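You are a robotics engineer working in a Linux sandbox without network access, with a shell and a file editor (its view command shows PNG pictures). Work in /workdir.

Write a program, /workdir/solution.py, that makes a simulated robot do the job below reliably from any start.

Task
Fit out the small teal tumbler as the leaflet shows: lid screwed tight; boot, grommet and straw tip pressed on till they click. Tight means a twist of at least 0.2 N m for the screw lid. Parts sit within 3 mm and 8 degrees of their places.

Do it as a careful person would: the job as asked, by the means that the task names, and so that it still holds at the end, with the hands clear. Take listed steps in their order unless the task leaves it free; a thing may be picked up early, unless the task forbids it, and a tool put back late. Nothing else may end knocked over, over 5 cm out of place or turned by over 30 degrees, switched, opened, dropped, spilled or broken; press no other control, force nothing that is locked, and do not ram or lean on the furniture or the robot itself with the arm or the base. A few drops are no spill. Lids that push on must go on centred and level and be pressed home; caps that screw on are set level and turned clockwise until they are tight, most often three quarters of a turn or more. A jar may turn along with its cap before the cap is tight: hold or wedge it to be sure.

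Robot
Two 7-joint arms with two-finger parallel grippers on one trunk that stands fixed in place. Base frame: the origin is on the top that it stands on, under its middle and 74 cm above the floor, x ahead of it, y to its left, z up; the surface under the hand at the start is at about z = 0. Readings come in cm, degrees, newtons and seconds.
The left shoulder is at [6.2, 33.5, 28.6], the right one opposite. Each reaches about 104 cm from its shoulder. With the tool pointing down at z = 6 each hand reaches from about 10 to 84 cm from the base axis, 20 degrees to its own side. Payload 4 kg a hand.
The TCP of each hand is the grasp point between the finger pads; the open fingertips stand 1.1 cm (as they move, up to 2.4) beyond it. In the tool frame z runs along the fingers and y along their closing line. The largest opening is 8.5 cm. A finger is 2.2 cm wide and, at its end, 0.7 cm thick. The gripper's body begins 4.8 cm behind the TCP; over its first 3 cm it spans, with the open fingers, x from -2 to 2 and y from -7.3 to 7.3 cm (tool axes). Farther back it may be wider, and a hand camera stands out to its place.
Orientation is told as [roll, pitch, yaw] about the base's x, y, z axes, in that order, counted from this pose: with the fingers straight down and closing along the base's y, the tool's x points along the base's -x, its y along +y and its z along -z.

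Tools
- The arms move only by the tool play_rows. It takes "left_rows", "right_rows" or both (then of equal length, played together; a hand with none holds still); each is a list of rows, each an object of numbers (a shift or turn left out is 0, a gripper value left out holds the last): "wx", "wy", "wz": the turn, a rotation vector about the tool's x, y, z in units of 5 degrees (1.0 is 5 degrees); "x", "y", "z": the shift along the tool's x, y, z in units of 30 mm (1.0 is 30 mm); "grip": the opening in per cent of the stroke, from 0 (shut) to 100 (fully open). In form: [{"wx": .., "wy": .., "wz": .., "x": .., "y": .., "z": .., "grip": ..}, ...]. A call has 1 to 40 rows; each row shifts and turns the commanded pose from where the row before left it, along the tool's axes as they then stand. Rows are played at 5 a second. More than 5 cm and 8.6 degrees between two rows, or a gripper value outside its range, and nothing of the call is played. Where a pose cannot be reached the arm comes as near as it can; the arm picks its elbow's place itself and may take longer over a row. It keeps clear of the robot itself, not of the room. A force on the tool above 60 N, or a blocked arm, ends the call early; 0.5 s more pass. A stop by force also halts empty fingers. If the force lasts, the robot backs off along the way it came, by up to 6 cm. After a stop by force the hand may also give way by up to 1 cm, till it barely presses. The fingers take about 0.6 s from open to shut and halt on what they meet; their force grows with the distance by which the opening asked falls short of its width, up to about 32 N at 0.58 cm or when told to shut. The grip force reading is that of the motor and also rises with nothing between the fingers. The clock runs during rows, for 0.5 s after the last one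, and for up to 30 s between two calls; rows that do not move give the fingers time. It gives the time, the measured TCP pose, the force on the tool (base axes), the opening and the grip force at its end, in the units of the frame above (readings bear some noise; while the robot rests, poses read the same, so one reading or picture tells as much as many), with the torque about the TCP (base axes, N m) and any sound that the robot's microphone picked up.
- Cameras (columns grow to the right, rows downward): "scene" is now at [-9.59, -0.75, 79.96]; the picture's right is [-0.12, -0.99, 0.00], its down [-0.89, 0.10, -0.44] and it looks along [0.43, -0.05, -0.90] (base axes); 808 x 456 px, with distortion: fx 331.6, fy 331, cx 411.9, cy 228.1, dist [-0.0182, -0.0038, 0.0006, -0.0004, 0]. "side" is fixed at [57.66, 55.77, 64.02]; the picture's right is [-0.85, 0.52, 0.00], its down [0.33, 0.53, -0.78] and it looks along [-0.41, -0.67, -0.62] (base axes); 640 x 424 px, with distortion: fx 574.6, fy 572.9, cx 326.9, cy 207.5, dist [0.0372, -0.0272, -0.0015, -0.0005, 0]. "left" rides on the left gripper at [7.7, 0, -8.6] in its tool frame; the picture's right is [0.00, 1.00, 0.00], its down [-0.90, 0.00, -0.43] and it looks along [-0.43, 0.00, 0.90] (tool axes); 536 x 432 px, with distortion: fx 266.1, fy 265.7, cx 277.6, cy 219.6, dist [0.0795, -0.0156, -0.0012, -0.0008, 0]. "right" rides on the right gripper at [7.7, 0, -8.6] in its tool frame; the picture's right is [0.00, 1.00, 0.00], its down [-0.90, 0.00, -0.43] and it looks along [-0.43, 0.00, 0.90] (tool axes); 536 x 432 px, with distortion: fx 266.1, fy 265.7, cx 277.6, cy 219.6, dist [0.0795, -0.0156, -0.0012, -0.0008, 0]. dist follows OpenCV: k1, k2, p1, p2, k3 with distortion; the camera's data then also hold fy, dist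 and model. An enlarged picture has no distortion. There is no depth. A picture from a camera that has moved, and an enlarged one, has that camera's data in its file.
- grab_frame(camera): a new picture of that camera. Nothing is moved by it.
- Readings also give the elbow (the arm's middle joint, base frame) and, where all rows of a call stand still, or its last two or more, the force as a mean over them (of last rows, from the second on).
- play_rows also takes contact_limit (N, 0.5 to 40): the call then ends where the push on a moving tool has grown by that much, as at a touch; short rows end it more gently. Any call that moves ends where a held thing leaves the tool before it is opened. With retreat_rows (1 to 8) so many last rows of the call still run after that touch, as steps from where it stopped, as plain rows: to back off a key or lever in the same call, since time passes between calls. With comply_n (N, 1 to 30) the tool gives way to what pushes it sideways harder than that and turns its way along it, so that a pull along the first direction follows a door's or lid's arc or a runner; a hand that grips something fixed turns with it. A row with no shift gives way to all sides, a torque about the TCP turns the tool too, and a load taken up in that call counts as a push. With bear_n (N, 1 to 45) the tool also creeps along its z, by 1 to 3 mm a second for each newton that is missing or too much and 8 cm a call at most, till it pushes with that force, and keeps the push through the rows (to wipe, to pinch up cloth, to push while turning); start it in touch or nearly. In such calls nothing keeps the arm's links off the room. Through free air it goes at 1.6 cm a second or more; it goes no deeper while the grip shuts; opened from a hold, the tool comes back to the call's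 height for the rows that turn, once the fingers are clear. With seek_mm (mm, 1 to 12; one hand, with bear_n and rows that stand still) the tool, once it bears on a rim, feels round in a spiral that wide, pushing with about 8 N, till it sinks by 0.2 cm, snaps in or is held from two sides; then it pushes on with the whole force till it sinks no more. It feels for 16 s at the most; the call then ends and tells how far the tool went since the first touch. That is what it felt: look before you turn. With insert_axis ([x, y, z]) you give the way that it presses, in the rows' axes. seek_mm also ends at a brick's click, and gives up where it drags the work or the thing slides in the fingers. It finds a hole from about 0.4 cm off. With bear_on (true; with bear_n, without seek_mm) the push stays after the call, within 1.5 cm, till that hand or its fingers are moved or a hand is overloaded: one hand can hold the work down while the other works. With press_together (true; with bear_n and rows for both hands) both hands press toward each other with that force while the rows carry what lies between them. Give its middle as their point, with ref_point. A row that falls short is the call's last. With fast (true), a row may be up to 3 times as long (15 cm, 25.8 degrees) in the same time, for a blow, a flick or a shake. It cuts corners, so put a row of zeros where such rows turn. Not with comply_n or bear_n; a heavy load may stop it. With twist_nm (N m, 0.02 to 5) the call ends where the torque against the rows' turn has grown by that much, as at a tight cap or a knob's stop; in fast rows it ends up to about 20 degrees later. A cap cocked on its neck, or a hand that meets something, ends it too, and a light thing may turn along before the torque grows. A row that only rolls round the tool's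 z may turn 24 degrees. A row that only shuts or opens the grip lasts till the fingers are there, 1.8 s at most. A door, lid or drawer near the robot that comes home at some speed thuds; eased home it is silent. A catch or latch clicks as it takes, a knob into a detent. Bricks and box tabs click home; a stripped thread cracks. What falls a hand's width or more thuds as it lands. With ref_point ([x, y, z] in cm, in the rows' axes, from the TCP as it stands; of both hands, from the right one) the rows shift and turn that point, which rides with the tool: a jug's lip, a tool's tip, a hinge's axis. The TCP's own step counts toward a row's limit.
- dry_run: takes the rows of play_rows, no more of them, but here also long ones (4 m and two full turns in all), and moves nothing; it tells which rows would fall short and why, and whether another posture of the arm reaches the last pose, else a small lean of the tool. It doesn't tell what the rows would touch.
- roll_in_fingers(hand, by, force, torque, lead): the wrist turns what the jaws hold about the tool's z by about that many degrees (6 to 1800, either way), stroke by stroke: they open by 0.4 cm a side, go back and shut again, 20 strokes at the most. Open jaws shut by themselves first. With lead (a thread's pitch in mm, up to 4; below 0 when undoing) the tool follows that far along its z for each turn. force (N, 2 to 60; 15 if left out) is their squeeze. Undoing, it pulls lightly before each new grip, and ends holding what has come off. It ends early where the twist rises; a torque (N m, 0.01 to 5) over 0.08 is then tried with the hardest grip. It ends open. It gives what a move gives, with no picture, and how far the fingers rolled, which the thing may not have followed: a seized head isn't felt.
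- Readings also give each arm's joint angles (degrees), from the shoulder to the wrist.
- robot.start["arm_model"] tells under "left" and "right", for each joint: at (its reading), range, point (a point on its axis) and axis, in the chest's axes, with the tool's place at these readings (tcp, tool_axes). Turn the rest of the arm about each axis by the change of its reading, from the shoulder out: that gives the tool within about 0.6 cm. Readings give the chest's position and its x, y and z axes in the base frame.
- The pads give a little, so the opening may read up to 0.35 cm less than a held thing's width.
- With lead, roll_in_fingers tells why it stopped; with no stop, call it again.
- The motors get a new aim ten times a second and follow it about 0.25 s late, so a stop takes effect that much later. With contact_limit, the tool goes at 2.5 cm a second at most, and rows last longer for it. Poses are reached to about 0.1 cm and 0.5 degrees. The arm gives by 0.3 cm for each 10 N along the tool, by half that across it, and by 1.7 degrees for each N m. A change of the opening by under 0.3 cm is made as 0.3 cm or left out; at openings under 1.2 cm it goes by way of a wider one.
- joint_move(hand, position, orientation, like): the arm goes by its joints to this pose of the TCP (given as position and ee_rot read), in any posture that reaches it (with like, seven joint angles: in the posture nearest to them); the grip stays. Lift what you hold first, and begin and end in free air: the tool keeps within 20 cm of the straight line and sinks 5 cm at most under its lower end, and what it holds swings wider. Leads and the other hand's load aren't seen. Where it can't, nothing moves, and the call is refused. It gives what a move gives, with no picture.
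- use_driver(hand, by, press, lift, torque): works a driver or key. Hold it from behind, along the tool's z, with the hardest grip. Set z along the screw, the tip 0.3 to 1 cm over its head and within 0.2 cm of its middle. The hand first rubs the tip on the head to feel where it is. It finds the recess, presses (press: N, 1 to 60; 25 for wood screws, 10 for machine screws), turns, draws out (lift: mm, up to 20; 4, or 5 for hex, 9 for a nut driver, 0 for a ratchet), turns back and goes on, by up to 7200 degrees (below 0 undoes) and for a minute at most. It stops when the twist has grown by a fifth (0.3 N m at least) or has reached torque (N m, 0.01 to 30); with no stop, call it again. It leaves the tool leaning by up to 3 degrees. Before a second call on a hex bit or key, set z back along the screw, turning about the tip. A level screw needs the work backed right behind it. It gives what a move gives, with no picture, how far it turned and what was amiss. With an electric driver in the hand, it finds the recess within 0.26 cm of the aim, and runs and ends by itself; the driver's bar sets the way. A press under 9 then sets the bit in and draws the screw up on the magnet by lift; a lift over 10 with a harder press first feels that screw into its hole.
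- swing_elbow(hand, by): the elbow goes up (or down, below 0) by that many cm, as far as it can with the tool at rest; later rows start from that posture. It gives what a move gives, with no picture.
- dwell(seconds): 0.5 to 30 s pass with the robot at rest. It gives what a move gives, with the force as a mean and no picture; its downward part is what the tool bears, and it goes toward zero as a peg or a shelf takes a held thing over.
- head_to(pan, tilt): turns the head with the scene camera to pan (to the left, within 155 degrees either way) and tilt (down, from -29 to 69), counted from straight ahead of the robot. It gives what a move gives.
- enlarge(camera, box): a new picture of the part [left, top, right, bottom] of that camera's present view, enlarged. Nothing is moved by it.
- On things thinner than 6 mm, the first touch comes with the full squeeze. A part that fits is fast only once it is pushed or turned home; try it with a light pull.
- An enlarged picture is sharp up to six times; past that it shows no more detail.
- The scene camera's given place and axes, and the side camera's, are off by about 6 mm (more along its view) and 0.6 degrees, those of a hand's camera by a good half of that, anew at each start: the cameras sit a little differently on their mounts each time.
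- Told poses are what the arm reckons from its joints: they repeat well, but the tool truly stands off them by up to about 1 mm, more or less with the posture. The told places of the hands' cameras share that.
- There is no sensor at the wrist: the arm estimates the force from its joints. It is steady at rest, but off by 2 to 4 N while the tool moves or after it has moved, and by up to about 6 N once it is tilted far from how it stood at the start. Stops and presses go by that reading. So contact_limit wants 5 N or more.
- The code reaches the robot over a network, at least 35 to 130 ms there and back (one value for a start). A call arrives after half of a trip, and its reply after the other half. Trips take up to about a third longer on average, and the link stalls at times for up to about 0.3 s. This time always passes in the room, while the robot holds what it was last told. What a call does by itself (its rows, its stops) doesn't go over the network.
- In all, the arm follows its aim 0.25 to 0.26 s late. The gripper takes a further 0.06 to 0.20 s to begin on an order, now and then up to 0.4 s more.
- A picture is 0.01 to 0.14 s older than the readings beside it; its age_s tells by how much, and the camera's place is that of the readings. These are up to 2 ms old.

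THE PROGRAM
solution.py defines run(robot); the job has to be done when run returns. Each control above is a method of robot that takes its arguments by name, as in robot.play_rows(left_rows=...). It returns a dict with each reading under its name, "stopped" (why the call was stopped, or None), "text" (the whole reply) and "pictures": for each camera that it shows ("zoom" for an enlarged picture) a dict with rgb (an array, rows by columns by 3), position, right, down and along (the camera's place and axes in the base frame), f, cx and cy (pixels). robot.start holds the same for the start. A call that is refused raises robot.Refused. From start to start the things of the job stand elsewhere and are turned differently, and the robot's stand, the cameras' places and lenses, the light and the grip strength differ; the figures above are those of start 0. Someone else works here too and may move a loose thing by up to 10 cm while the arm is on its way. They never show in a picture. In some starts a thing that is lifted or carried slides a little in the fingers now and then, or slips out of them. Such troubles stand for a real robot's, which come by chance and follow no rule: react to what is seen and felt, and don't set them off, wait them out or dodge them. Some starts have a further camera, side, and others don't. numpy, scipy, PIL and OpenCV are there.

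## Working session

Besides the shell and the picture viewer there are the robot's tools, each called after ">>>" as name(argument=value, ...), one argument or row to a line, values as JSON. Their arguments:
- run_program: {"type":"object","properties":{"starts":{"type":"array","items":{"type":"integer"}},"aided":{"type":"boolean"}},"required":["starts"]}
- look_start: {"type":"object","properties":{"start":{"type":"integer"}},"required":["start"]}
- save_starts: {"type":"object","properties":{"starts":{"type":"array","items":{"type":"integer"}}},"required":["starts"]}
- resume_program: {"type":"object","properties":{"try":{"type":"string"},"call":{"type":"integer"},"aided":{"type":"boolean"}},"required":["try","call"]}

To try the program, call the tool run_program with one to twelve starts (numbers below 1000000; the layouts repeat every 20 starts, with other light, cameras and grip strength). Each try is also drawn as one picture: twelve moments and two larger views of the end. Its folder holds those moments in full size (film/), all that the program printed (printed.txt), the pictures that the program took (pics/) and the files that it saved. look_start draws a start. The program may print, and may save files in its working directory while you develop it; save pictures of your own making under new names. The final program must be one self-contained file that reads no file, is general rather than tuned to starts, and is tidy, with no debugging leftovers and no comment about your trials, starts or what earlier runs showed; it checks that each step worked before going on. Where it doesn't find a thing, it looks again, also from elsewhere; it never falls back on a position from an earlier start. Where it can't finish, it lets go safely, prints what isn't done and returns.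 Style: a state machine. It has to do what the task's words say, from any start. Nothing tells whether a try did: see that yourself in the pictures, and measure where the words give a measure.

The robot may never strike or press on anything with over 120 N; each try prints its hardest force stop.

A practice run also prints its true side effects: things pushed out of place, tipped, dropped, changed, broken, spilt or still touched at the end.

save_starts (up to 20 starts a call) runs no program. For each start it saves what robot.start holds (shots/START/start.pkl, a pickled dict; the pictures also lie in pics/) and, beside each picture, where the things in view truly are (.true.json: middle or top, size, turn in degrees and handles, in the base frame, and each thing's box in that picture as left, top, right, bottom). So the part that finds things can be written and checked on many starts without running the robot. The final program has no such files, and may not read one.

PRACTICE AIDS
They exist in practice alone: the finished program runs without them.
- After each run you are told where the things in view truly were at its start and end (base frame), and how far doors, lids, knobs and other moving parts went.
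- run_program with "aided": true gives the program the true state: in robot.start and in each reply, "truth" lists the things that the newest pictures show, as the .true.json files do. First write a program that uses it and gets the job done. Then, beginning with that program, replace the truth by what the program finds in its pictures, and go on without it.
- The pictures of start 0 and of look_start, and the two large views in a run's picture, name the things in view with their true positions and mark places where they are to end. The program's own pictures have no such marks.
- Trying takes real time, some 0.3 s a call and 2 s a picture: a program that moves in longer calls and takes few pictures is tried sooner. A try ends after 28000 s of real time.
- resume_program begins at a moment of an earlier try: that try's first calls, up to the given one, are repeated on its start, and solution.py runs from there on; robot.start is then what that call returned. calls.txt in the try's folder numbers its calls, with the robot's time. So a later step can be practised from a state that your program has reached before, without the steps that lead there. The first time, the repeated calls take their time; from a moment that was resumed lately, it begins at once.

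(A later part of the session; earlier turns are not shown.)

```bash
cd /workdir; cat src/40_vision.py src/46_room.py
```

```text
# --------------------------------------------------------------------------- seeing

BINS = 12       # of the edges' directions
HUES = {'purple': (55., 0.06), 'teal': (148., 0.15), 'pink': (0., 0.12),        # hue, least saturation
        'yellow': (-80., 0.15), 'wood': (-58., 0.08)}


def tints(rgb):
    """The chroma (as complex numbers) and the brightness of a picture, on a log scale."""
    r, g, b = np.moveaxis(np.log(cv2.GaussianBlur(np.asarray(rgb, np.float32), (0, 0), 1.) + 12), -1, 0)
    return (r - g) / 1.414 + 1j * (2 * b - r - g) / 2.449, (r + g + b) / 3


def colour_cast(rgb):
    """The chroma of grey in a picture that shows mostly the table."""
    chroma, light = tints(rgb)
    chroma = chroma[light > np.percentile(light, 40)]
    return np.median(chroma.real) + 1j * np.median(chroma.imag)


def sector(normals):
    """The bins of edges with these normals."""
    return np.round(azimuth(normals) / 180 * BINS).astype(int) % BINS


def told_camera(picture):
    camera = shift(*picture['position'])
    camera[:3, :3] = np.column_stack([picture[axis] for axis in ('right', 'down', 'along')])
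    return camera


class View:
    """An enlarged picture with its camera's pose, its edges and its colours."""

    def __init__(self, picture, camera, cast=0., screens=()):
        self.rgb = np.asarray(picture['rgb'], np.float32)
        self.camera = camera
        self.focal, self.middle = picture['f'], np.array([picture['cx'], picture['cy']])
        self.size = np.array(self.rgb.shape[1::-1])
        self.screens = list(screens)        # bodies that stand in the way
        chroma, light = tints(self.rgb)
        self.chroma, self.light = chroma - cast, light - np.percentile(light, 80)
        self._find_edges()

    @property
    def eye(self):
        return self.camera[:3, 3]

    def _find_edges(self):
        smooth = cv2.GaussianBlur(np.log(self.rgb + 40), (0, 0), 1.2)
        gx, gy = (cv2.Sobel(smooth, -1, dx, 1 - dx) / 8 for dx in (1, 0))
        xx, yy, xy = (cv2.GaussianBlur((a * b).mean(2), (0, 0), 0.7)
                      for a, b in ((gx, gx), (gy, gy), (gx, gy)))
        strength = np.sqrt((xx + yy + np.hypot(xx - yy, 2 * xy)) / 2)
        angle = np.arctan2(2 * xy, xx - yy) / 2
        v, u = np.indices(angle.shape, np.float32)
        before, after = (cv2.remap(strength, u + k * np.cos(angle), v + k * np.sin(angle),
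                                   cv2.INTER_LINEAR, borderMode=cv2.BORDER_REPLICATE) for k in (-1, 1))
        crest = (strength >= before) & (strength > after)
        crest &= strength > max(3.2 * np.median(strength), 0.005)
        _, label, stats, _ = cv2.connectedComponentsWithStats(crest.astype(np.uint8))
        crest &= stats[label, cv2.CC_STAT_AREA] >= 10
        crest[:2, :2] = True
        offset = ((before - after) / np.minimum(before - 2 * strength + after, -1e-9) / 2)[crest].clip(-1, 1)
        across = np.column_stack([np.cos(angle[crest]), np.sin(angle[crest])])
        self.edge_pixels = np.column_stack([u[crest], v[crest]]) + offset[:, None] * across
        self.edge_tree = cKDTree(self._keys(self.edge_pixels, across))
        blank = np.ones((BINS,) + crest.shape, np.uint8)
        blank[:, crest] = np.abs(wrap(angle[crest] / np.pi * BINS - np.arange(BINS)[:, None], BINS)) > 1.1
        self.edge_distance = np.stack([cv2.distanceTransform(layer, cv2.DIST_L2, 3) for layer in blank])

    @staticmethod
    def _keys(pixels, across):
        double = 2 * np.arctan2(across[:, 1], across[:, 0])
        return np.column_stack([pixels, 4 * np.cos(double), 4 * np.sin(double)])

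    def project(self, points):
        local = (points - self.eye) @ self.camera[:3, :3]
        return self.middle + self.focal * local[..., :2] / np.maximum(local[..., 2:], 1e-3)

    def rays(self, pixels):
        slopes = (np.asarray(pixels, float) - self.middle) / self.focal
        return np.concatenate([slopes, np.ones_like(slopes[..., :1])], -1) @ self.camera[:3, :3].T

    def at_height(self, pixels, z):
        rays = self.rays(pixels)
        return self.eye + rays * (z - self.eye[2]) / rays[..., 2:]

    def scale(self, point):
        """Pixels for each cm at that point."""
        return self.focal / max((point - self.eye) @ self.camera[:3, 2], 1.)

    def inside(self, pixels):
        return np.all((pixels > 3) & (pixels < self.size - 4), -1)

    def likeness(self, colour):
        """How much each pixel looks like that colour, from 0 to 1."""
        if colour == 'dark':
            return np.clip(-self.light / 0.3, 0, 1)
        if colour == 'white':
            return np.clip(self.light / 0.3 + 2.4, 0, 1) * np.clip(3 - np.abs(self.chroma) / 0.06, 0, 1)
        hue, least = HUES[colour]
        chroma = self.chroma * np.exp(-1j * np.radians(hue))
        return np.clip((chroma.real - 1.4 * np.abs(chroma.imag)) / least, 0, 1)

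    def outline(self, bodies, spacing):
        """The edges that the bodies turn to the camera: points, pixels, the pixels' normals, weights."""
        rows = np.concatenate([body.outline(self.eye, spacing) for body in bodies])
        rows = rows[in_sight(rows[:, :3] + 0.02 * rows[:, 6:9], self.eye, bodies)]
        pixels = self.project(rows[:, :3])
        along = unit(self.project(rows[:, :3] + 0.01 * rows[:, 3:6]) - pixels)
        return rows[:, :3], pixels, along[:, ::-1] * [1, -1], rows[:, 9]

    def shows(self, points, screens):
        seen = self.inside(self.project(points))
        seen[seen] = in_sight(points[seen] + 0.05 * unit(self.eye - points[seen]), self.eye, self.screens + screens)
        return seen

    def flow(self, points, axes):
        """How the points' pixels move with a small shift and turn about the given axes."""
        lever = points - axes[:3, 3]
        moves = [np.broadcast_to(a, points.shape) for a in axes[:3, :3].T]
        moves += [np.cross(a, lever) for a in axes[:3, :3].T]
        here = self.project(points)
        return np.stack([(self.project(points + 1e-3 * m) - here) / 1e-3 for m in moves], -1)

    def lookup(self, image, pixels, *layer):
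        u, v = ((pixels[..., k] + 0.5).clip(0, self.size[k] - 1).astype(int) for k in (0, 1))
        return image[(*layer, v, u)]


class Fit:
    """Fits the pose of bodies (a list, or a list for each view) to the edges in some views.

    The pose may leave its first guess by shifts along, and turns about, the given axes;
    slack holds the likely size of each (three in cm, three in degrees)."""

    def __init__(self, bodies, guess, views, axes, slack, screens=()):
        self.bodies, self.guess, self.views, self.axes = bodies, guess, views, axes
        self.screens = list(screens)
        self.slack = np.maximum(np.r_[slack[:3], np.radians(slack[3:])], 1e-5)
        self.step = np.zeros(6)
        self.score = 0.         # the share of the visible outline that lies on edges
        self.shown = 0.         # the share of the outline that is visible
        self.support = 0        # how much of the pictures' edges it explains

    @property
    def pose(self):
        return self.axes @ nudge(self.step) @ inv(self.axes) @ self.guess

    def bodies_in(self, view):
        return moved(self.bodies[view] if isinstance(self.bodies, dict) else self.bodies, self.pose)

    def _outlines(self, spacing):
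        axes = self.axes @ shift(*self.step[:3])
        outlines, self.shown = [], 0.
        for view in self.views:
            outline = view.outline(self.bodies_in(view), spacing / view.scale(axes[:3, 3]))
            seen = view.shows(outline[0], self.screens)
            if seen.any():
                points, pixels, across, weight = (values[seen] for values in outline)
                rarity = (np.bincount(sector(across))[sector(across)] + 4.) ** -0.75    # short edges count, too
                outlines.append((view, pixels, across, weight * rarity / rarity.mean(), view.flow(points, axes)))
                self.shown = max(self.shown, seen.mean())
        return outlines

    def search(self, tries=3000):
        """Looks for the best pose anywhere within the slack, from coarse to fine."""
        chance = np.random.default_rng(0)
        outlines = self._outlines(7.)
        if not outlines:
            return self
        reach = np.sqrt(np.mean(np.concatenate([np.sum(o[4] ** 2, 1) for o in outlines]), 0))
        blur = np.clip(np.max(reach * self.slack) / 9, 2.5, 9.)
        steps = chance.uniform(-2, 2, (tries, 6)) * self.slack - self.step
        steps[0] = 0
        while True:
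            score = 0
            for view, pixels, across, weight, flow in outlines:
                some = np.argsort(chance.random(len(weight)) / weight)[:160]
                distance = view.lookup(view.edge_distance, pixels[some] + np.tensordot(steps, flow[some], (1, 2)),
                                       sector(across[some]))
                score = score + np.average(np.exp(-0.5 * (distance / blur) ** 2), 1, weight[some]) / len(outlines)
            score -= 0.004 * np.sum(((self.step + steps) / self.slack) ** 2, 1)
            best = steps[np.argsort(-score)[:40]]
            if blur < 1.3:
                self.step = self.step + best[0]
                return self
            spread = np.minimum(blur / np.maximum(reach, 1e-6), self.slack / 2)
            steps = np.concatenate([best, (best[:, None] + chance.normal(size=(40, 20, 6)) * spread).reshape(-1, 6)])
            blur *= 0.7

    def polish(self):
        """Draws the outline onto the nearest edges, and scores how much of it lies on one."""
        for tolerance in (3., 2., 1.2):
            outlines = self._outlines(5.)
            if not outlines:
                return self
            change = np.zeros(6)
            for _ in range(4):
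                normal, pull = np.diag(self.slack ** -2), -(self.step + change) / self.slack ** 2
                found = total = self.support = 0
                for view, pixels, across, weight, flow in outlines:
                    here = pixels + flow @ change
                    distance, index = view.edge_tree.query(view._keys(here, across))
                    miss = np.sum((view.edge_pixels[index] - here) * across, 1)
                    trust = weight * np.exp(-0.5 * (distance / (1.5 * tolerance)) ** 2 - 0.5 * (miss / tolerance) ** 2)
                    slope = np.einsum('ni,nij->nj', across, flow)
                    normal += slope.T @ (slope * trust[:, None]) / 4
                    pull += slope.T @ (miss * trust) / 4
                    met = (distance < 3) & (np.abs(miss) < 1.8)
                    found, total = found + weight @ met, total + weight.sum()
                    self.support += len(np.unique(view.edge_pixels[index[met]] // 5 @ [1, 1000]))
                change += np.linalg.solve(normal, pull)
            self.step = self.step + change
        self.score = found / (total + 5)
        return self


# --------------------------------------------------------------------------- what is where

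ROUGH = (.5, .5, .3, 8., 8., 8.)        # slack of a fit after a search, ...
LEVEL = (.4, .4, .3, .4, .4, 8.)        # ... of one whose thing lies level, ...
MOUNT = (.6, .6, 1.5, .4, .4, .4)       # ... and of the scene camera on its mount


class Room:
    """All that the robot knows of the table."""

    def __init__(self):
        self.parts = make_parts()
        self.named = {part.name: part for part in self.parts}
        self.boards, self.post, self.leaflet = make_fixtures()
        self.fixtures = self.boards + [self.post, self.leaflet]
        self.holders = {}               # pegs and rails, by the part that was seen on them
        self.mistakes = {}              # by the part: places where a closer look showed nothing
        self.placed = None              # a part on the tumbler that is not yet found to sit right

    def known(self, but=()):
        return [thing for thing in self.fixtures + self.parts if thing.pose is not None and thing not in but]

    def fitted(self):
        return [part for part in self.parts if part.fitted]

    def stack(self):
        return [part for part in self.parts if part.fitted or part is self.placed]

    def solids(self, but=()):
        bounds = [Solid(shift(0, 72, 50), (100, 10, 50)), Solid(shift(76, 0, 50), (10, 100, 50))]
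        if self.leaflet.pose is None:
            bounds.append(Solid(shift(z=9), (100, 100, 9)))
        holders = [solid for part, solid in self.holders.items() if part not in but]
        return bounds + holders + [solid for thing in self.known(but) for solid in thing.solids()]

    def screens(self, but=()):
        return figures(thing for thing in self.known(but) if thing is not self.leaflet)

    @staticmethod
    def trunk(side=None):
        """The robot's own stand, head post and shoulders, without the shoulder on that side."""
        return ([Solid(shift(-1, 0, 6), (9, 3, 6)), rod(5, 0, 6),
                 rod(2.5, 0, 72).moved(shift(z=11) @ turn('y', -11))]
                + [rod(6, 0, 35, 6, 33 * sign) for name, sign in SIDES.items() if name != side])

    def off_boards(self, points):
        """How far the points lie outside the boards, seen from above; below 0 over one."""
        flat = [Solid(board.pose, (*board.shell[0].half[:2], 999)) for board in self.boards]
        return np.min([solid.distance(points) for solid in flat], 0)

    def middle(self):
        return np.mean([board.pose[:3, 3] for board in self.boards], 0)

    def in_work_area(self, points):
        """Which points lie round the boards, and not under the leaflet."""
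        sheet = (points - self.leaflet.pose[:3, 3]) @ self.leaflet.pose[:3, :3]
        hidden = (sheet[:, 0] > -1.5) & (np.abs(sheet[:, 1]) < 25)
        return (points[:, 0] > 5) & (points[:, 0] < 53) & (np.abs(points[:, 1] - self.middle()[1]) < 43) & ~hidden

    # ---- the furniture

    def fixtures_stand(self, view):
        """Is the furniture known, and does the scene camera show the boards where they were?"""
        if any(thing.pose is None for thing in self.fixtures):
            return False
        self.register(view, shift(30), (.6, .6, 0, 0, 0, .3))
        return all(refit(board, board.pose, [view], (.5, .5, .1, .3, .3, 1.5), self.screens([board])).score > 0.4
                   for board in self.boards)

    def find_fixtures(self, view):
        """Looks for the boards, the post and the leaflet in a view of the whole table."""
        def in_range(points, pose):
            return (points[:, 0] > 8) & (points[:, 0] < 80) & (np.abs(points[:, 1]) < 52)

        def clear_of_boards(points, pose):
            taken = [board.pose[:2, 3] for board in self.boards if board.pose is not None]
            return in_range(points, pose) & np.all([norm(points[:, :2] - at, axis=1) > 16 for at in taken], 0)

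        for least in (0.3, 0.4):
            for thing in self.fixtures:
                thing.pose = None
            for board in self.boards:
                self._place(board, view, list(board.attitudes(board.rests, 8.)), clear_of_boards, least)
            self.register(view, view.camera, MOUNT)
        self._place(self.leaflet, view, turn('z', np.arange(-36., 37., 6.)), in_range, 0.4)
        self._place(self.post, view, [shift(z=BOARD_TOP)], lambda points, pose: self.off_boards(points) < 0, 0.15)
        poses = sorted((board.pose for board in self.boards), key=lambda pose: norm((pose - self.post.pose)[:2, 3]))
        for board, pose in zip(self.boards, poses):         # the wider one bears the post
            board.pose = refit(board, pose, [view], (.6, .6, 0, 0, 0, 1.5)).pose
        self.register(view, view.camera, MOUNT)

    def _place(self, thing, view, poses, allowed, least):
        fits = find(thing, [view], poses, allowed, [(1., 1., .1, .3, .3, 5.)], count=3)
        if not fits or fits[0].merit < least:
            raise Trouble(f'the {thing.name} is not in sight')
        thing.pose = upright(fits[0].pose, poses[0][2, 3])

    def register(self, view, axes, slack):
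        """Corrects the scene camera's place by the things whose places are known."""
        fit = Fit(self.screens(), np.eye(4), [view], axes, slack).search().polish()
        view.camera = inv(fit.pose) @ view.camera

    def align(self, views):
        """Moves the furniture to where the hand cameras, the truer ones, show the boards. Returns the change."""
        fit = Fit(figures(self.boards), np.eye(4), views, shift(*self.middle()), (1.3, 1.3, 0, 0, 0, .7),
                  self.screens(self.boards)).search().polish()
        change = fit.pose if fit.score > 0.35 else np.eye(4)
        for thing in self.fixtures:
            thing.pose = change @ thing.pose
        return change

    def review(self, view, centre, but):
        """Corrects the places of the things around a point by a hand camera's view."""
        for thing in self.known(but + self.stack()):
            if min(solid.distance(centre) for solid in thing.solids()) < 12:
                fit = refit(thing, thing.pose, [view], (.9, .9, .02, .1, .1, 1.5), self.screens([thing]))
                if fit.score > 0.55 and fit.shown > 0.2:
                    change = fit.pose @ inv(thing.pose)
                    thing.pose = fit.pose
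                    if thing in self.holders:
                        self.holders[thing] = self.holders[thing].moved(change)

    def crowding(self, points, radius, but):
        """How unfit places on the table are for a thing that needs that much room; 0 is good."""
        gaps = [solid.distance(points + height * UP) - wanted for solid in self.solids(but) + self.trunk()
                for height, wanted in ((1.5, radius), (8., radius + 4))]
        gaps += [norm(points - part.middle(), axis=-1) - radius - 8 for part in self.known(but + self.fixtures)
                 if part.heights(part.pose).min() < 0.6]
        return np.maximum(0, -np.min(gaps, 0))

    def free_spot(self, radius, but, near=(26., 0.)):
        """The place on the table, near the given one, with most room for a thing."""
        points = np.array([(x, y, 0.) for x in range(17, 42) for y in range(-30, 31)])
        return points[np.argmin(self.crowding(points, radius, but) + norm(points[:, :2] - near, axis=1) / 15)]

    # ---- the tumbler with what is on it

    def cup(self, parts):
        """The parts up to the grommet as one thing."""
        parts = parts[1:2] + parts[:1] + parts[2:6]
        pose = shift(*self.named['boot'].pose[:3, 3])
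        cup = Thing('tumbler', parts[0].colour, moved(figures(parts), inv(pose)), [],
                    period=360 if self.named['handle'] in parts else None)
        cup.pose = pose
        return cup

    def move_cup(self, change):
        for part in self.stack():
            part.pose = change @ part.pose

    def cup_shift(self, view, screens, slack):
        """How far from its known place a hand camera shows the tumbler, going by its round parts."""
        round_parts = [part for part in self.fitted()[:6] if part.period is None]
        cup = self.cup(round_parts)
        axes = shift(*cup.pose[:2, 3], min(cup.heights(cup.pose).max(), 14.))
        screens = screens + figures(part for part in self.fitted() if part not in round_parts)
        for play, least in ((slack, 0.38), (1.5, 0.55)):
            fit = Fit(cup.bodies, cup.pose, [view], axes, (play, play, .01, .03, .03, 0.), screens).search().polish()
            if fit.score > least or fit.shown < 0.2 and play == slack:
                return shift(*fit.step[:2] * (fit.score > 0.45))
        raise Trouble('the tumbler is not where it was')

    def find_cup(self, views):
        """Looks for the tumbler anywhere in the views. Tells whether it is there."""
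        cup = self.cup(self.stack())
        fits = find(cup, views, self.resting(cup, cup.rests),
                    lambda points, pose: self.may_lie(cup, points, pose) & self.in_work_area(points),
                    [LEVEL], self.screens(self.parts), count=6)
        if not fits or fits[0].merit < 0.3:
            return False
        level = BOARD_TOP * (self.off_boards(fits[0].pose[:3, 3]) < 0)
        self.move_cup(upright(fits[0].pose, level) @ inv(cup.pose))
        return True

    def look_on_cup(self, part, view):
        """The part's pose on the tumbler: where it is thought to be, or any way up on the top; else None."""
        least, screens = 0.52 if part.name in ('seal', 'lid') else 0.35, self.screens([part])   # these resemble the neck
        close, loose = (refit(part, part.pose, [view], slack, screens, 2000, 0.25)
                        for slack in ((.03, .03, .3, .5, .5, 10.), (.4, .4, .4, 8., 8., 10.)))
        fit = loose if loose.merit > close.merit + 0.1 else close
        if fit.merit > least + 0.12:
            return fit.pose
        x, y, base = self.named['boot'].pose[:3, 3]
        top = max(other.heights(other.pose).max() for other in self.fitted()[:6])
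        poses = [shift(z=base + part.seat + 0.4) @ pose for pose in part.attitudes(lying(0, 20))]
        poses += [shift(z=top - 0.4 - part.heights(pose).min()) @ pose for pose in part.attitudes(part.rests)]
        wide = find(part, [view], poses, lambda points, pose: norm(points[:, :2] - (x, y), axis=1) < 4,
                    [ROUGH], screens, count=8)
        if wide and wide[0].merit > max(fit.merit + 0.15, 0.55):
            return wide[0].pose
        return fit.pose if fit.merit > least else None

    # ---- the loose parts

    def may_lie(self, thing, points, pose):
        """At which points the thing may be, at the height of that pose."""
        off = self.off_boards(points)
        return off < 1.5 if thing.heights(pose).min() > 0.1 else off > -1.5

    def on_peg(self, point):
        """Is the point on a holder? An empty one resembles the small parts."""
        return any(norm(point[:2] - solid.pose[:2, 3]) < 1.3 for solid in self.holders.values())

    def resting(self, part, rests):
        """The part's poses, at the origin, on the table, on a board and in its holder."""
        poses = [shift(z=part.stand) @ pose for pose in part.attitudes(lying(0))] if part.stand else []
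        for pose in part.attitudes(rests):
            poses += [shift(z=level - part.heights(pose).min()) @ pose for level in (0, BOARD_TOP)]
        return poses

    def look_for(self, part, views, rests, near=None, count=4):
        """The best fit of a loose part, if any; near limits the search to (point, distance)."""
        def allowed(points, pose):
            free = self.may_lie(part, points, pose)
            if near:
                return free & (norm(points[:, :2] - near[0][:2], axis=1) < near[1])
            free &= self.in_work_area(points)
            for other in self.known(self.fixtures + [part]):
                if other.colour == part.colour:
                    free &= norm(points - other.middle(), axis=1) > min(part.radius, other.radius)
            for place in self.mistakes.get(part, ()):
                free &= norm(points[:, :2] - place[:2], axis=1) > 2
            return free

        screens = self.screens([part])
        fits = find(part, views, self.resting(part, rests), allowed, [LEVEL, ROUGH], screens, count)
        fits = [fit for fit in fits if fit.merit > 0.62 or not self.on_peg(part.middle(fit.pose))]
        if near and fits:
            unmoved = refit(part, shift(*near[0] - part.middle()) @ part.pose, views, LEVEL, screens)
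            if unmoved.merit > fits[0].merit and unmoved.support > 0.8 * fits[0].support:
                fits = [unmoved]
        if fits and part.name == 'handle':
            pose = aim_bow(part, fits[0].pose, fits[0].views[0], screens)
            if pose is not None:
                return refit(part, pose, fits[0].views, (.1, .1, .1, 1., 1., 1.), screens)
        return fits[0] if fits else None

    def survey(self, views, parts):
        """Looks for these parts on the whole table: first as they usually lie, then any way up.

        A part that does not show is taken to be hidden where it was last seen."""
        last_seen = {part: part.pose for part in parts}
        for part in parts:
            part.pose = None
        for count, least in ((1, 0.55), (None, 0.3)):
            fits = {part: self.look_for(part, views, part.rests[:count]) for part in parts if part.pose is None}
            for part in sorted((p for p in fits if fits[p]), key=lambda p: -fits[p].merit):
                middle = part.middle(fits[part].pose)
                if any(other.colour == part.colour and norm(other.middle() - middle) < 2.5 for other in self.known()):
                    fits[part] = self.look_for(part, views, part.rests[:count])
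                if fits[part] and fits[part].merit > least:
                    self.note(part, self.settled(part, fits[part]))
        for part in parts:
            part.pose = last_seen[part] if part.pose is None else part.pose

    def settled(self, part, fit):
        """The pose, along the fit's line of sight, in which the part best rests on something."""
        middle = part.middle(fit.pose)
        pose, sight = levelled(fit.pose, middle, 6.), middle - fit.views[0].eye
        off, on_end = self.off_boards(middle), abs(pose[2, 2]) > 0.999
        levels = {BOARD_TOP: off < 1.5, 0.: off > -min(part.radius, 1.5)}
        if on_end and part.stand:
            levels = {**(levels if (0, 0) in part.rests else {}), part.stand: off < 0}
        choices = [(fit.merit - 0.08, fit.pose)]
        for level in (level for level, possible in levels.items() if possible):
            rise = level - part.heights(pose).min()
            rested = refit(part, shift(*sight * rise / sight[2]) @ pose, fit.views, at_rest(pose, .15), fit.screens, 500)
            choices.append((rested.merit + 0.08 * (level == part.stand), rested.pose))
        return max(choices, key=lambda choice: choice[0])[1]

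    def note(self, part, pose):
        """Keeps a loose part's pose, and the holder that it shows to be there."""
        if part.name == 'straw':        # its ends look alike
            pose = min(pose, pose @ part.flip, key=lambda pose: norm(pose[:3, 3] - part.foot))
        if part.period is None:
            pose = frame(pose[:3, 3], pose[:3, 2], (1e-3, 0, 1))
        part.pose = pose
        if part.in_holder() and BOARD_TOP < part.stand < 4:
            self.holders[part] = rod(min(part.radius, 2.), 0, part.stand + 0.8, *pose[:2, 3])


def levelled(pose, pivot, limit=4.):
    """The pose, set exactly on end or on its side if it nearly is."""
    error = wrap(between(pose[:3, 2], UP), 90.)
    correction = np.radians(error) * unit(np.cross(pose[:3, 2], UP)) * (abs(error) < limit)
    return nudge(np.r_[pivot, correction]) @ shift(*-pivot) @ pose


def at_rest(pose, play):
    """The slack of a fit whose thing rests at the pose's height."""
    tilt = 0.03 if abs(wrap(between(pose[:3, 2], UP), 90.)) < 0.5 else 2.
    return play, play, 0.01, tilt, tilt, 2.


def upright(pose, height):
    """The level pose at that height that is nearest to the given one."""
    return shift(*pose[:2, 3], height) @ turn('z', azimuth(pose[:3, 0]))
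```

```bash
cd /workdir; cat src/50_arm.py src/42_things.py
```

```text
# --------------------------------------------------------------------------- moving

class Link:
    """The robot, with its newest readings."""

    def __init__(self, robot):
        self.robot = robot
        self.readings = dict(robot.start)
        self.clicks = 0

    def call(self, control, **arguments):
        try:
            reply = getattr(self.robot, control)(**arguments)
        except self.robot.Refused as refusal:
            raise Trouble(f'{control} was refused: {refusal}') from None
        self.readings.update(reply)
        self.clicks += any('heard' in line and ('snap' in line or 'click' in line)
                           for line in reply['text'].splitlines())
        return reply


class Camera:
    """One of the robot's cameras, with its colour cast and the error of its mount."""

    def __init__(self, link, name):
        self.link, self.name = link, name
        picture = link.call('grab_frame', camera=name)['pictures'][name]
        self.focal, self.middle = picture['f'], np.array([picture['cx'], picture['cy']])
        self.size = np.array(np.shape(picture['rgb'])[1::-1]) - 1
        self.cast = colour_cast(picture['rgb'])
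        self.first_place = told_camera(picture)
        self.error = np.eye(4)

    def look(self, place, points, zoom, screens=()):
        """A view that holds the points, enlarged by zoom at most, from the camera's present place."""
        local = carry(inv(place), np.asarray(points, float))
        pixels = np.clip(self.middle + self.focal * local[:, :2] / np.maximum(local[:, 2:], 1.), 0, self.size)
        low, high = pixels.min(0), pixels.max(0)
        span = self.size * np.clip(np.max((high - low) / self.size), 1 / zoom, 1)
        corner = np.clip((low + high - span) / 2, 0, self.size - span)
        box = [int(value) for value in (*corner, *corner + span)]
        picture = self.link.call('enlarge', camera=self.name, box=box)['pictures']['zoom']
        return View(picture, told_camera(picture) @ self.error, self.cast, screens)


def around(points, margin):
    """The points with a margin on every side."""
    return (np.reshape(points, (-1, 1, 3)) + margin * np.r_[np.eye(3), -np.eye(3)]).reshape(-1, 3)


class Arm:
    """One arm: its readings, what it carries, and the moves it can make."""

    def __init__(self, link, side, room):
        self.link, self.side, self.room = link, side, room
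        self.other = None
        self.aim = self.pose            # the commanded pose
        self.part = None                # what the fingers hold ...
        self.hold = None                # ... its pose in the tool frame ...
        self.grasp = None               # ... and how it was taken
        self.camera = self.mount = None
        self.chance = np.random.default_rng(1)
        self.whim = 0.                  # how much chance has a say in the choice of a posture

    def reading(self, name):
        return np.array(self.link.readings[f'{self.side}_{name}'])

    @property
    def pose(self):
        pose = shift(*self.reading('position'))
        pose[:3, :3] = Rotation.from_euler('xyz', self.reading('ee_rot'), degrees=True).as_matrix()
        return pose @ HANG

    @property
    def joints(self):
        return wrap(self.reading('joint angles'))

    @property
    def opening(self):
        return float(self.reading('opening'))

    # ---- looking

    def calibrate(self):
        """Finds how the hand camera truly sits, from the finger pads at three openings."""
        self.camera = Camera(self.link, self.side)
        self.mount = inv(self.pose) @ self.camera.first_place
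        pads = {}
        for opening in (1.5, 5., STROKE):
            edges = pad_edges(self.grip(opening)).moved(self.pose)
            corners = around(carry(edges.pose, edges.starts), 0.9)
            pads[self.camera.look(self.pose @ self.mount, corners, 3.)] = [edges]
        camera = next(iter(pads)).camera
        fit = Fit(pads, np.eye(4), list(pads), camera, (.3, .3, .35, .3, .3, .3)).search().polish().polish()
        if fit.score > 0.6:
            self.camera.error = inv(camera) @ inv(fit.pose) @ camera

    def fingers(self):
        return moved(finger_blocks(self.opening), self.pose)

    def look(self, points, zoom=3.):
        return self.camera.look(self.pose @ self.mount, points, zoom, self.fingers() + self.other.fingers())

    def load(self):
        """The held part's bodies as they are now."""
        squash = np.diag([1., min(1., self.opening / self.grasp.width) if self.part.soft else 1., 1., 1.])
        return moved(self.part.bodies, self.pose @ squash @ self.hold)

    def holds(self):
        """Do the fingers feel the part between them?"""
        least = self.grasp.width * (0.5 if self.part.soft else 0.7) - 0.1
        return least < self.opening < self.grasp.width + 0.55

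    def see_hold(self, view, play=(.15, .08, .01)):
        """Measures how the part sits in the fingers: nearly as before, unless it is seen to have slid."""
        axes = self.pose @ shift(z=fingertip(self.opening) - 0.6)
        fit = Fit(self.load(), np.eye(4), [view], axes, (*play, 1., 1., 2.)).search().polish()
        for swing in (0, 25, -25, 50, -50):
            swung = axes @ turn('y', swing) @ inv(axes)
            slid = Fit(self.load(), swung, [view], axes, (.6, .15, .7, 5., 12., 8.)).search().polish()
            if slid.score > fit.score + (0.15 if swing else 0.08) and slid.support > 0.6 * fit.support:
                fit = slid
            if fit.score > 0.65:
                break
        if fit.score < 0.4:
            raise Trouble(f'the {self.part.name} is not seen in the fingers')
        self.hold = inv(self.pose) @ fit.pose @ self.pose @ self.hold

    def load_points(self):
        return around(carry(self.pose @ self.hold, self.part.hull), 0.8)

    # ---- planning

    def tool_balls(self, opening=None):
        """The hand with its load, or the empty hand at the given opening."""
        if opening is not None:
            return hand_balls(opening)
        balls = hand_balls(self.opening)
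        if self.part:
            balls = np.concatenate([balls, place_balls(self.hold, self.part.balls)])
        return balls

    def body_balls(self):
        return np.concatenate([place_balls(self.pose, self.tool_balls()),
                               link_balls(self.side, self.joints)])

    def link_gap(self, joints, solids):
        return gap_to_solids(link_balls(self.side, joints), solids + self.room.trunk(self.side))

    def postures(self, poses, solids):
        """For each run of tool poses (n x m x 4 x 4): the best joints at its first pose, and
        the cost of going through it with that swing of the elbow."""
        joints = inverse(self.side, poses[:, :, None], SWINGS)
        cost = strain(joints).max(1) + ((SWINGS - 20) / 60) ** 2
        cost[np.abs(np.diff(joints, axis=1)).max((1, 3), initial=0) > 100] = np.inf
        cost += np.maximum(0, 4 - self.link_gap(joints, solids).min(1)) ** 4 / 16
        cost += self.whim * self.chance.random(cost.shape[:1] + (1,))
        best = np.argmin(cost, 1)
        rows = np.arange(len(poses))
        return joints[rows, 0, best], cost[rows, best]

    def gaps(self, joints, solids):
        """How far the arm and its load keep from everything, in each posture."""
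        tool = place_balls(forward(self.side, joints)[2], self.tool_balls())
        whole = np.concatenate([tool, link_balls(self.side, joints)], -2)
        return np.min([gap_to_solids(tool, solids + self.room.trunk()),
                       self.link_gap(joints, solids),
                       gap_to_balls(whole, self.other.body_balls()) - 1.], 0)

    def waypoints(self, start, goal):
        """Postures that may lie on the way: off both ends, between them, at rest, and some by chance."""
        def nearby(joints, by, back=0.):
            choice = inverse(self.side, shift(*by) @ forward(self.side, joints)[2] @ shift(z=-back), SWINGS)
            return choice[np.argmin(np.abs(choice - joints).sum(1) + strain(choice))]

        ends = [nearby(joints, up * UP, back) for joints in (start, goal)
                for up, back in ((3, 0), (7, 0), (12, 0), (18, 0), (25, 0), (0, 3), (0, 7), (6, 6))]
        middles = [nearby(start + (goal - start) * t, up * UP) for t in (0.3, 0.5, 0.7) for up in (5, 12, 20)]
        chances = [nearby(start + (goal - start) * t, self.chance.uniform((-30, -15, -5), (8, 15, 25)))
                   for t in np.linspace(0, 1, 40)]
        chances += [middles[4] + self.chance.normal(0, spread, 7) for spread in range(10, 50)]
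        postures = np.array(ends + middles + [self.rest_joints()] + chances)
        tips = forward(self.side, postures)[2][:, :3, 3]
        return postures[np.isfinite(strain(postures)) & (tips[:, 0] > 10) & (tips[:, 2] < 75)]

    def route(self, goal):
        """Postures that lead to the goal by the shortest way with room to spare."""
        solids = self.room.solids()
        nodes = np.concatenate([[self.joints, goal], self.waypoints(self.joints, goal)])
        gaps = self.gaps(nodes, solids)
        tips = forward(self.side, nodes)[2][:, :3, 3]
        lengths = 10 + norm(tips[:, None] - tips, axis=-1) + np.abs(nodes[:, None] - nodes).max(-1) / 4

        @functools.cache
        def spare(a, b):
            """The largest margin, growing from the gaps at both ends, that a straight way keeps."""
            way = np.linspace(nodes[a], nodes[b], int(np.abs(nodes[b] - nodes[a]).max() / 2.5) + 2)
            from_ends = norm(forward(self.side, way)[2][:, None, :3, 3] - tips[:2], axis=-1)
            gap = self.gaps(way, solids)
            return np.maximum(gap, 20 * np.max((gap[:, None] - gaps[:2] + 0.3) / (from_ends + 1e-3), 1)).min()

        for margin in (3., 2., 1.) if gaps[1] > -1 else ():
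            usable = gaps >= np.minimum(margin, gaps[:2].min() - 0.3)
            graph = lengths * usable * usable[:, None]
            for _ in range(120):
                previous = dijkstra(graph, indices=1, return_predecessors=True)[1]
                if previous[0] < 0:
                    break
                stops = [0]
                while stops[-1] != 1:
                    stops.append(previous[stops[-1]])
                blocked = [leg for leg in zip(stops, stops[1:]) if spare(*sorted(leg)) < margin]
                if not blocked:
                    return list(nodes[stops[1:]])
                for a, b in blocked:
                    graph[a, b] = graph[b, a] = 0
        raise Trouble(f'the {self.side} arm finds no free way')

    def rest_joints(self):
        tool = shift(34, 45 * SIDES[self.side], 47) @ turn('z', 180) @ HANG
        return inverse(self.side, tool, np.array(10.))

    # ---- acting

    def travel(self, joints, pose=None):
        """Goes by the joints to a posture in free air; pose is the tool's exact pose there."""
        stops = [self.joints] + self.route(joints)
        way = [a + (b - a) * t for a, b in zip(stops, stops[1:])
               for t in np.linspace(0, 1, int(np.abs(b - a).max() / 45) + 2)[1:]]
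        for index, posture in enumerate(way):
            last = index == len(way) - 1 and pose is not None
            self.aim = pose if last else forward(self.side, posture)[2]
            with warnings.catch_warnings():
                warnings.simplefilter('ignore')
                angles = Rotation.from_matrix((self.aim @ HANG)[:3, :3]).as_euler('xyz', degrees=True)
            reply = self.link.call('joint_move', hand=self.side, position=self.aim[:3, 3].tolist(),
                                   orientation=angles.tolist(), like=posture.tolist())
            if reply['stopped']:
                self.aim = self.pose
                raise Trouble(f'the {self.side} arm was stopped: {reply["stopped"]}')

    def rest(self):
        if norm(self.pose[:3, 3] - forward(self.side, self.rest_joints())[2][:3, 3]) > 3:
            self.travel(self.rest_joints())

    def play(self, rows, **options):
        return self.link.call('play_rows', **{f'{self.side}_rows': rows}, **options)

    def glide(self, goal, step=2.5, angle=7., **options):
        """Moves the tool in a straight line. Returns the last reply."""
        change = inv(self.aim) @ goal
        twist = Rotation.from_matrix(change[:3, :3]).as_rotvec()
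        count = int(max(norm(change[:3, 3]) / step,
                        np.degrees(norm(twist)) / angle)) + 1
        rows = []
        for k in range(count):
            along = Rotation.from_rotvec(-twist * k / count).apply(change[:3, 3]) / count / 3
            values = np.concatenate([along, np.degrees(twist) / count / 5])
            rows.append(dict(zip(('x', 'y', 'z', 'wx', 'wy', 'wz'), values.tolist())))
        rows.append({'x': 0.})
        for first in range(0, len(rows), 40):
            reply = self.play(rows[first:first + 40], **options)
            if reply['stopped'] or 'out of reach' in reply['text']:
                self.aim = self.pose
                return reply
        self.aim = goal
        return reply

    def grip(self, opening):
        """Opens or shuts the fingers. Returns the opening that they come to."""
        self.play([{'grip': float(np.clip(opening / STROKE * 100, 0, 100))}])
        return self.opening

    def feel(self, goal, step, limit=6.):
        """Moves toward the goal till something holds the tool up twice over. Tells whether it did."""
        while True:
            before = self.pose[:3, 3]
            if not self.glide(goal, step=step, contact_limit=limit)['stopped']:
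                return False
            if norm(self.pose[:3, 3] - before) < 0.12:
                return True

    def move(self, goal, **options):
        """Like glide, but the goal has to be reached."""
        reply = self.glide(goal, **options)
        if norm(self.pose[:3, 3] - goal[:3, 3]) > 0.6:
            raise Trouble(f'the {self.side} hand fell short: {reply["stopped"] or "out of reach"}')

    def poise(self, goal, point):
        """Comes down on a goal so that a point of the tool is truly over its aim.

        Returns the shift by which the aims have to lie aside for that."""
        aside = np.zeros(2)
        for height in (0.5, 0.25, 0.):
            self.move(shift(*aside, height) @ goal)
            aside += 0.7 * (carry(goal, point[None]) - carry(self.pose, point[None]))[0, :2]
        return shift(*aside)

    def take(self, part, grasp, hold):
        """Shuts the fingers on a part."""
        self.part, self.grasp, self.hold = part, grasp, hold
        if not self.squeeze():
            self.let_go()
            raise Trouble(f'the fingers missed the {part.name}')

    def squeeze(self):
        """Shuts the fingers and tells whether the part is there. Eases them if it is squashed out of round."""
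        self.grip(0)
        if self.holds() and self.part.soft and self.opening < self.grasp.width - 0.5:
            self.grip(self.grasp.width * 0.94)
        return self.holds()

    def let_go(self):
        if self.grasp.by_wall:          # a pad wedges in a ring unless it slides along the wall
            self.grip(self.opening + 0.5)
            self.glide(shift(z=-0.55) @ self.aim, step=0.2, contact_limit=12)
        self.part = None
        self.grip(self.grasp.opening)

    def back_off(self, distance):
        """Draws the hand back along its fingers."""
        self.glide(self.aim @ shift(z=-distance), step=1.5)

    def retreat(self):
        """Draws the hand, with what it holds, into free air."""
        for _ in range(8):
            balls = place_balls(self.pose, self.tool_balls())
            if min(gap_to_solids(balls, self.room.solids()), gap_to_balls(balls, self.other.body_balls())) > 1.5:
                return
            way = UP if self.part else -self.pose[:3, 2]
            self.feel(shift(*2.5 * way) @ self.pose, 0.5, 12.)


# --------------------------------------------------------------------------- the things of the job

BOARD_TOP = 1.8


class Thing:
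    """Something to look for, in a frame whose z points up when it stands as it should.

    colour is that of the first body. rests lists the ways it may lie, as (tilt, roll). It looks the
    same after a turn of period degrees about z; None means that it is round."""

    def __init__(self, name, colour, bodies, solids, rests=((0, 0),), period=None, stand=None):
        self.name, self.colour, self.bodies, self.shell = name, colour, bodies, solids
        self.rests, self.period = rests, period
        self.stand = stand              # its height when it sits in its holder on a board
        self.hull = np.concatenate([body.outline(eye, 0.3)[:, :3] for body in bodies for eye in 99 * np.eye(3)])
        self.centre = (self.hull.min(0) + self.hull.max(0)) / 2
        self.radius = norm(self.hull - self.centre, axis=1).max()
        self.skin = bodies[0].skin(self.radius / 12 if colour == 'dark' else min(self.radius / 6, 0.4))
        self.pose = None

    def middle(self, pose=None):
        return carry(self.pose if pose is None else pose, self.centre[None])[0]

    def heights(self, pose):
        return carry(pose, self.hull)[:, 2]

    def solids(self):
        return moved(self.shell, self.pose)

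    def figure(self):
        return moved(self.bodies, self.pose)

    def attitudes(self, rests, step=14.):
        """Its orientations in those rests, turned every way about the vertical."""
        for tilt, roll in rests:
            sweep = 360 * abs(np.sin(np.radians(tilt))) if self.period is None else 360
            span = self.period if self.period and tilt % 180 == 0 else 360
            for heading in np.linspace(0, span, max(1, round(sweep * span / 360 / step)), endpoint=False):
                yield turn('z', heading) @ turn('y', tilt) @ turn('z', roll)


def figures(things):
    return [body for thing in things for body in thing.figure()]


class Grasp:
    """Ways to take a part across its axis.

    The fingertips go reach cm past the axis point at the given height, or past a point that lies ahead
    of it along the pads, or aside from it along the closing line. The tool comes down the axis, or leans
    by one of the tilts about its closing line. With the tilts among fits, it can put the part in its place."""

    def __init__(self, width, height, reach, tilts, fits=(), spins=range(0, 360, 15), ahead=0., aside=0.,
                 margin=1.6, cost=0.):
        self.width, self.opening, self.by_wall = width, min(width + margin, STROKE), aside > 0
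        choices = spins, sorted({sign * tilt for tilt in tilts for sign in (1, -1)}), sorted({-ahead, 0., ahead})
        spin_angle, tilt, ahead = (values.ravel() for values in np.meshgrid(*choices))
        self.tools = (turn('z', spin_angle) @ shift(0, aside, height) @ turn('y', tilt) @ HANG
                      @ shift(ahead, 0, reach - fingertip(width)))
        self.fits = np.isin(np.abs(tilt), fits)
        self.costs = cost + self.fits * (tilt / 25) ** 2 + 3 * np.abs(ahead)


class Part(Thing):
    """A thing that goes onto the tumbler, with its origin at the height seat."""

    def __init__(self, *description, seat, grasps, click=None, slant=0., reversible=False, soft=False, **more):
        super().__init__(*description, **more)
        self.seat, self.grasps = seat, grasps
        self.click = click              # for a push fit: the radius at which to press on its top
        self.slant = slant              # at which it is hooked over the neck
        self.reversible = reversible    # may it go on either way up?
        self.soft = soft                # does it squash in the grip?
        self.top = self.hull[:, 2].max()
        self.flip = shift(z=self.top) @ turn('x', 180)
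        self.foot = np.zeros(3)         # the point of the table under its lower end, when last known
        self.fitted = False
        self.balls = np.concatenate([cover(solid) for solid in self.shell])

    def mark(self, pose):
        self.foot = pose[:3, 3] * (1, 1, 0)

    def ways_up(self):
        """The changes of its frame that leave it looking the same and fit to go on."""
        return [np.eye(4)] + [self.flip] * self.reversible

    def in_holder(self):
        level = self.stand and abs(self.pose[2, 2]) > 0.98
        return bool(level) and abs(self.middle()[2] - self.centre[2] - self.stand) < 0.4


def cover(solid):
    """Balls that roughly fill a cylinder."""
    radius, half = solid.half
    size = min(radius, half)
    ring = spin(np.tile([radius - size, 0.], (10, 1)), np.arange(10) * np.pi / 5)[:10 if radius > half else 1]
    levels = np.linspace(size - half, half - size, int((half - size) / size * 1.5) + 1 + (half > size))
    centres = carry(solid.pose, np.concatenate([ring + level * UP for level in levels]))
    return np.column_stack([centres, np.full(len(centres), size)])


def lying(*tilts):
    return [(tilt, 0) for tilt in tilts]


def make_parts():
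    """The parts in the leaflet's order."""
    across_ring = (-30, -15, 0, 15, 30, 150, 165, 180, 195, 210)
    across_petals = range(0, 360, 60)
    petal = Lathe((0, .09), (.47, .09), (.62, .24), (.62, .86), (.47, 1.01), (0, 1.01))
    petals = [petal.moved(turn('z', angle) @ shift(1.32)) for angle in across_petals]
    return [
        Part('boot', 'purple',
             [Lathe((0, 0), (3.15, 0), (3.27, .12), (3.27, 2.55), (3.07, 2.55), (2.95, 2.43), (2.95, .4), (0, .4))],
             [rod(3.25, 0, 2.6)], rests=lying(0, 180, 25, 90), seat=0., soft=True,
             grasps=[Grasp(6.4, 1.5, .6, (0, 20, 180), fits=(0, 20)), Grasp(6.4, 1.3, .6, (90,), cost=1)]),
        Part('tumbler', 'teal',
             [Lathe((0, 0), (2.7, 0), (2.9, .2), (2.9, 10.6), (0, 10.6)),
              Lathe((2.25, 10.6), (2.56, 10.6), (2.56, 12.58), (2.44, 12.7), (2.25, 12.7))],
             [rod(2.88, 0, 10.7), rod(2.58, 10.7, 12.7)], rests=lying(90, 0, 180), seat=.4, click=2.4,
             grasps=[Grasp(5.15, 11.7, .8, (0,), fits=(0,), margin=2.2), Grasp(5.7, 1.2, .8, (180,), margin=2.)]
             + [Grasp(5.7, height, reach, (70, 90, 110), cost=abs(height - 6) / 2 + (1 - reach))
                for height in (3, 4.5, 6, 7.5) for reach in (1., .5)]),
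        Part('handle', 'purple',
             [Lathe((2.74, 0), (3.12, 0), (3.12, .68), (2.64, .68), (2.64, .1))]
             + tube(.39, (3.1, 0, .34), (4.8, 0, .34), (5.47, 0, -.3), (5.47, 0, -4.15), (4.69, 0, -5.75)),
             [rod(3.12, 0, .65), rod(.4, -5.9, .7, 5.4), rod(.7, -.05, .7, 4.1)],
             rests=[(180, 0), (-37, 0), (90, 60), (90, -60)], period=360, stand=8.6, seat=11.1, slant=8.,
             grasps=[Grasp(6.2, .33, .65, (0, 20, 40, 160, 180), fits=(0, 20), spins=across_ring, margin=1.5),
                     Grasp(6.2, .33, .15, range(0, 181, 15), margin=1.3, cost=1),
                     Grasp(.7, .33, .15, (0, 20, 40, 140, 160, 180), aside=2.8, cost=4)]),
        Part('seal', 'white',
             [Lathe((1.79, 0), (2., 0), (2.15, .15), (2.15, .62), (2.59, .62), (2.59, .85), (1.79, .85))],
             [rod(2.58, 0, .85)], rests=lying(0, 180, 25, 155), stand=2.52, seat=12.5,
             grasps=[Grasp(1.1, .6, .22, (0, 15, 30), fits=(0, 15), aside=2., margin=1.4),
                     Grasp(1.1, .45, .25, (150, 165, 180), aside=2., margin=1.4)]),
        Part('lid', 'purple',
             [Lathe((2.62, 0), (2.98, 0), (2.98, 1.78), (2.86, 1.9), (.81, 1.9), (.71, 1.8), (.71, 1.5), (2.62, 1.5))],
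             [rod(2.95, 0, 1.9)], rests=lying(0, 30, 180, 150, 90), seat=11.9,
             grasps=[Grasp(5.85, 1.1, .5, (0, 15, 30, 60, 90, 120, 150, 180), fits=(0, 15, 30)),
                     Grasp(5.85, 1.3, .2, (0, 15, 30), fits=(0, 15, 30), cost=1)]),
        Part('grommet', 'white',
             [Lathe((.43, 0), (.54, 0), (.64, .1), (.64, .61), (1.1, .61), (1.1, 1.43), (1., 1.53), (.63, 1.53),
                    (.43, 1.33))],
             [rod(1.08, .6, 1.53), rod(.63, 0, .6)], rests=lying(0, 51, 180, 90, 130), stand=1.2, seat=13.2,
             click=.85, soft=True,
             grasps=[Grasp(2.1, 1.1, .3, (0, 15), fits=(0, 15), ahead=.45, margin=1.4),
                     Grasp(2.1, 1.1, .1, (0, 15, 30), fits=(0, 15, 30), ahead=.45, margin=1.2, cost=.7),
                     Grasp(1.25, .3, .25, (150, 165, 180), ahead=.4, margin=1.4),
                     Grasp(2.1, 1.05, .35, range(45, 181, 15), ahead=.55, margin=1.2, cost=1)]),
        Part('straw', 'pink',
             [Lathe((.29, 0), (.33, 0), (.4, .07), (.4, 17.73), (.33, 17.8), (.29, 17.8))],
             [rod(.4, 0, 17.8)], rests=lying(90, 78), stand=.2, seat=1.2,
             grasps=[Grasp(.8, 16.3, .9, (0,), fits=(0,), margin=1.8), Grasp(.8, 1.5, .9, (180,), margin=1.8)]
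             + [Grasp(.8, height, .25, (70, 90, 110), cost=abs(height - 11) / 6)
                for height in (1.3, 3, 5, 8, 11, 13, 16.5)]),
        Part('daisy', 'white',
             petals + [Lathe((.57, 0), (.84, 0), (.9, .06), (.9, 1.04), (.84, 1.1), (.57, 1.1), (.45, .98), (.45, .12))],
             [rod(1.85, 0, 1.1)], rests=[(0, 0), (25, 0), (25, 30), (50, 30), (90, 30)], period=60, stand=2.6, seat=14.7,
             reversible=True, soft=True,
             grasps=[Grasp(3.5, .55, .6, (0, 20), fits=(0, 20), spins=across_petals),
                     Grasp(3.5, .55, .35, (0, 20, 45, 90), fits=(0, 20), spins=across_petals, cost=.7),
                     Grasp(3.5, .55, .2, (20, 35, 50), fits=(20, 35), spins=across_petals, ahead=.6, cost=2)]),
        Part('tip', 'yellow',
             [Lathe((.42, 0), (.65, 0), (.65, 1.), (.52, 2.62), (.27, 2.62), (.27, 1.), (.42, 1.))],
             [rod(.65, 0, 2.62)], rests=lying(0, 90, 180), stand=2.6, seat=18., click=0., soft=True,
             grasps=[Grasp(1.27, 1.3, .5, (0, 20), fits=(0, 20)),
                     Grasp(1.2, 1.8, .25, (0,), fits=(0,), cost=1),
                     Grasp(1.3, .1, .45, (90,)), Grasp(1.3, .5, .3, (120, 135, 160, 180)),
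                     Grasp(1.25, 1.2, .3, range(45, 136, 15), ahead=.6, margin=1.2, cost=2)]),
    ]


def make_fixtures():
    """The things that stay where they are: two boards, the handle's post and the leaflet."""
    boards = [Thing('board', 'dark', [Block(width / 2, 11., BOARD_TOP / 2).moved(shift(z=BOARD_TOP / 2))],
                    [Solid(shift(z=BOARD_TOP / 2), (width / 2, 11., BOARD_TOP / 2))], period=180)
              for width in (19., 18.)]
    post = Thing('post', 'wood', [drum(2.9, 0, 6.8), drum(2.3, 6.8, 7.3)], [rod(2.9, 0, 7.3)])
    sheet = turn('y', 32.) @ shift(z=15.5)
    leaflet = Thing('leaflet', 'white', [Block(14.85, 21., .1).moved(sheet @ shift(z=.8) @ turn('y', -90))],
                    [Solid(sheet @ shift(5.), (5., 21., 15.5))], period=360)
    return boards, post, leaflet
```

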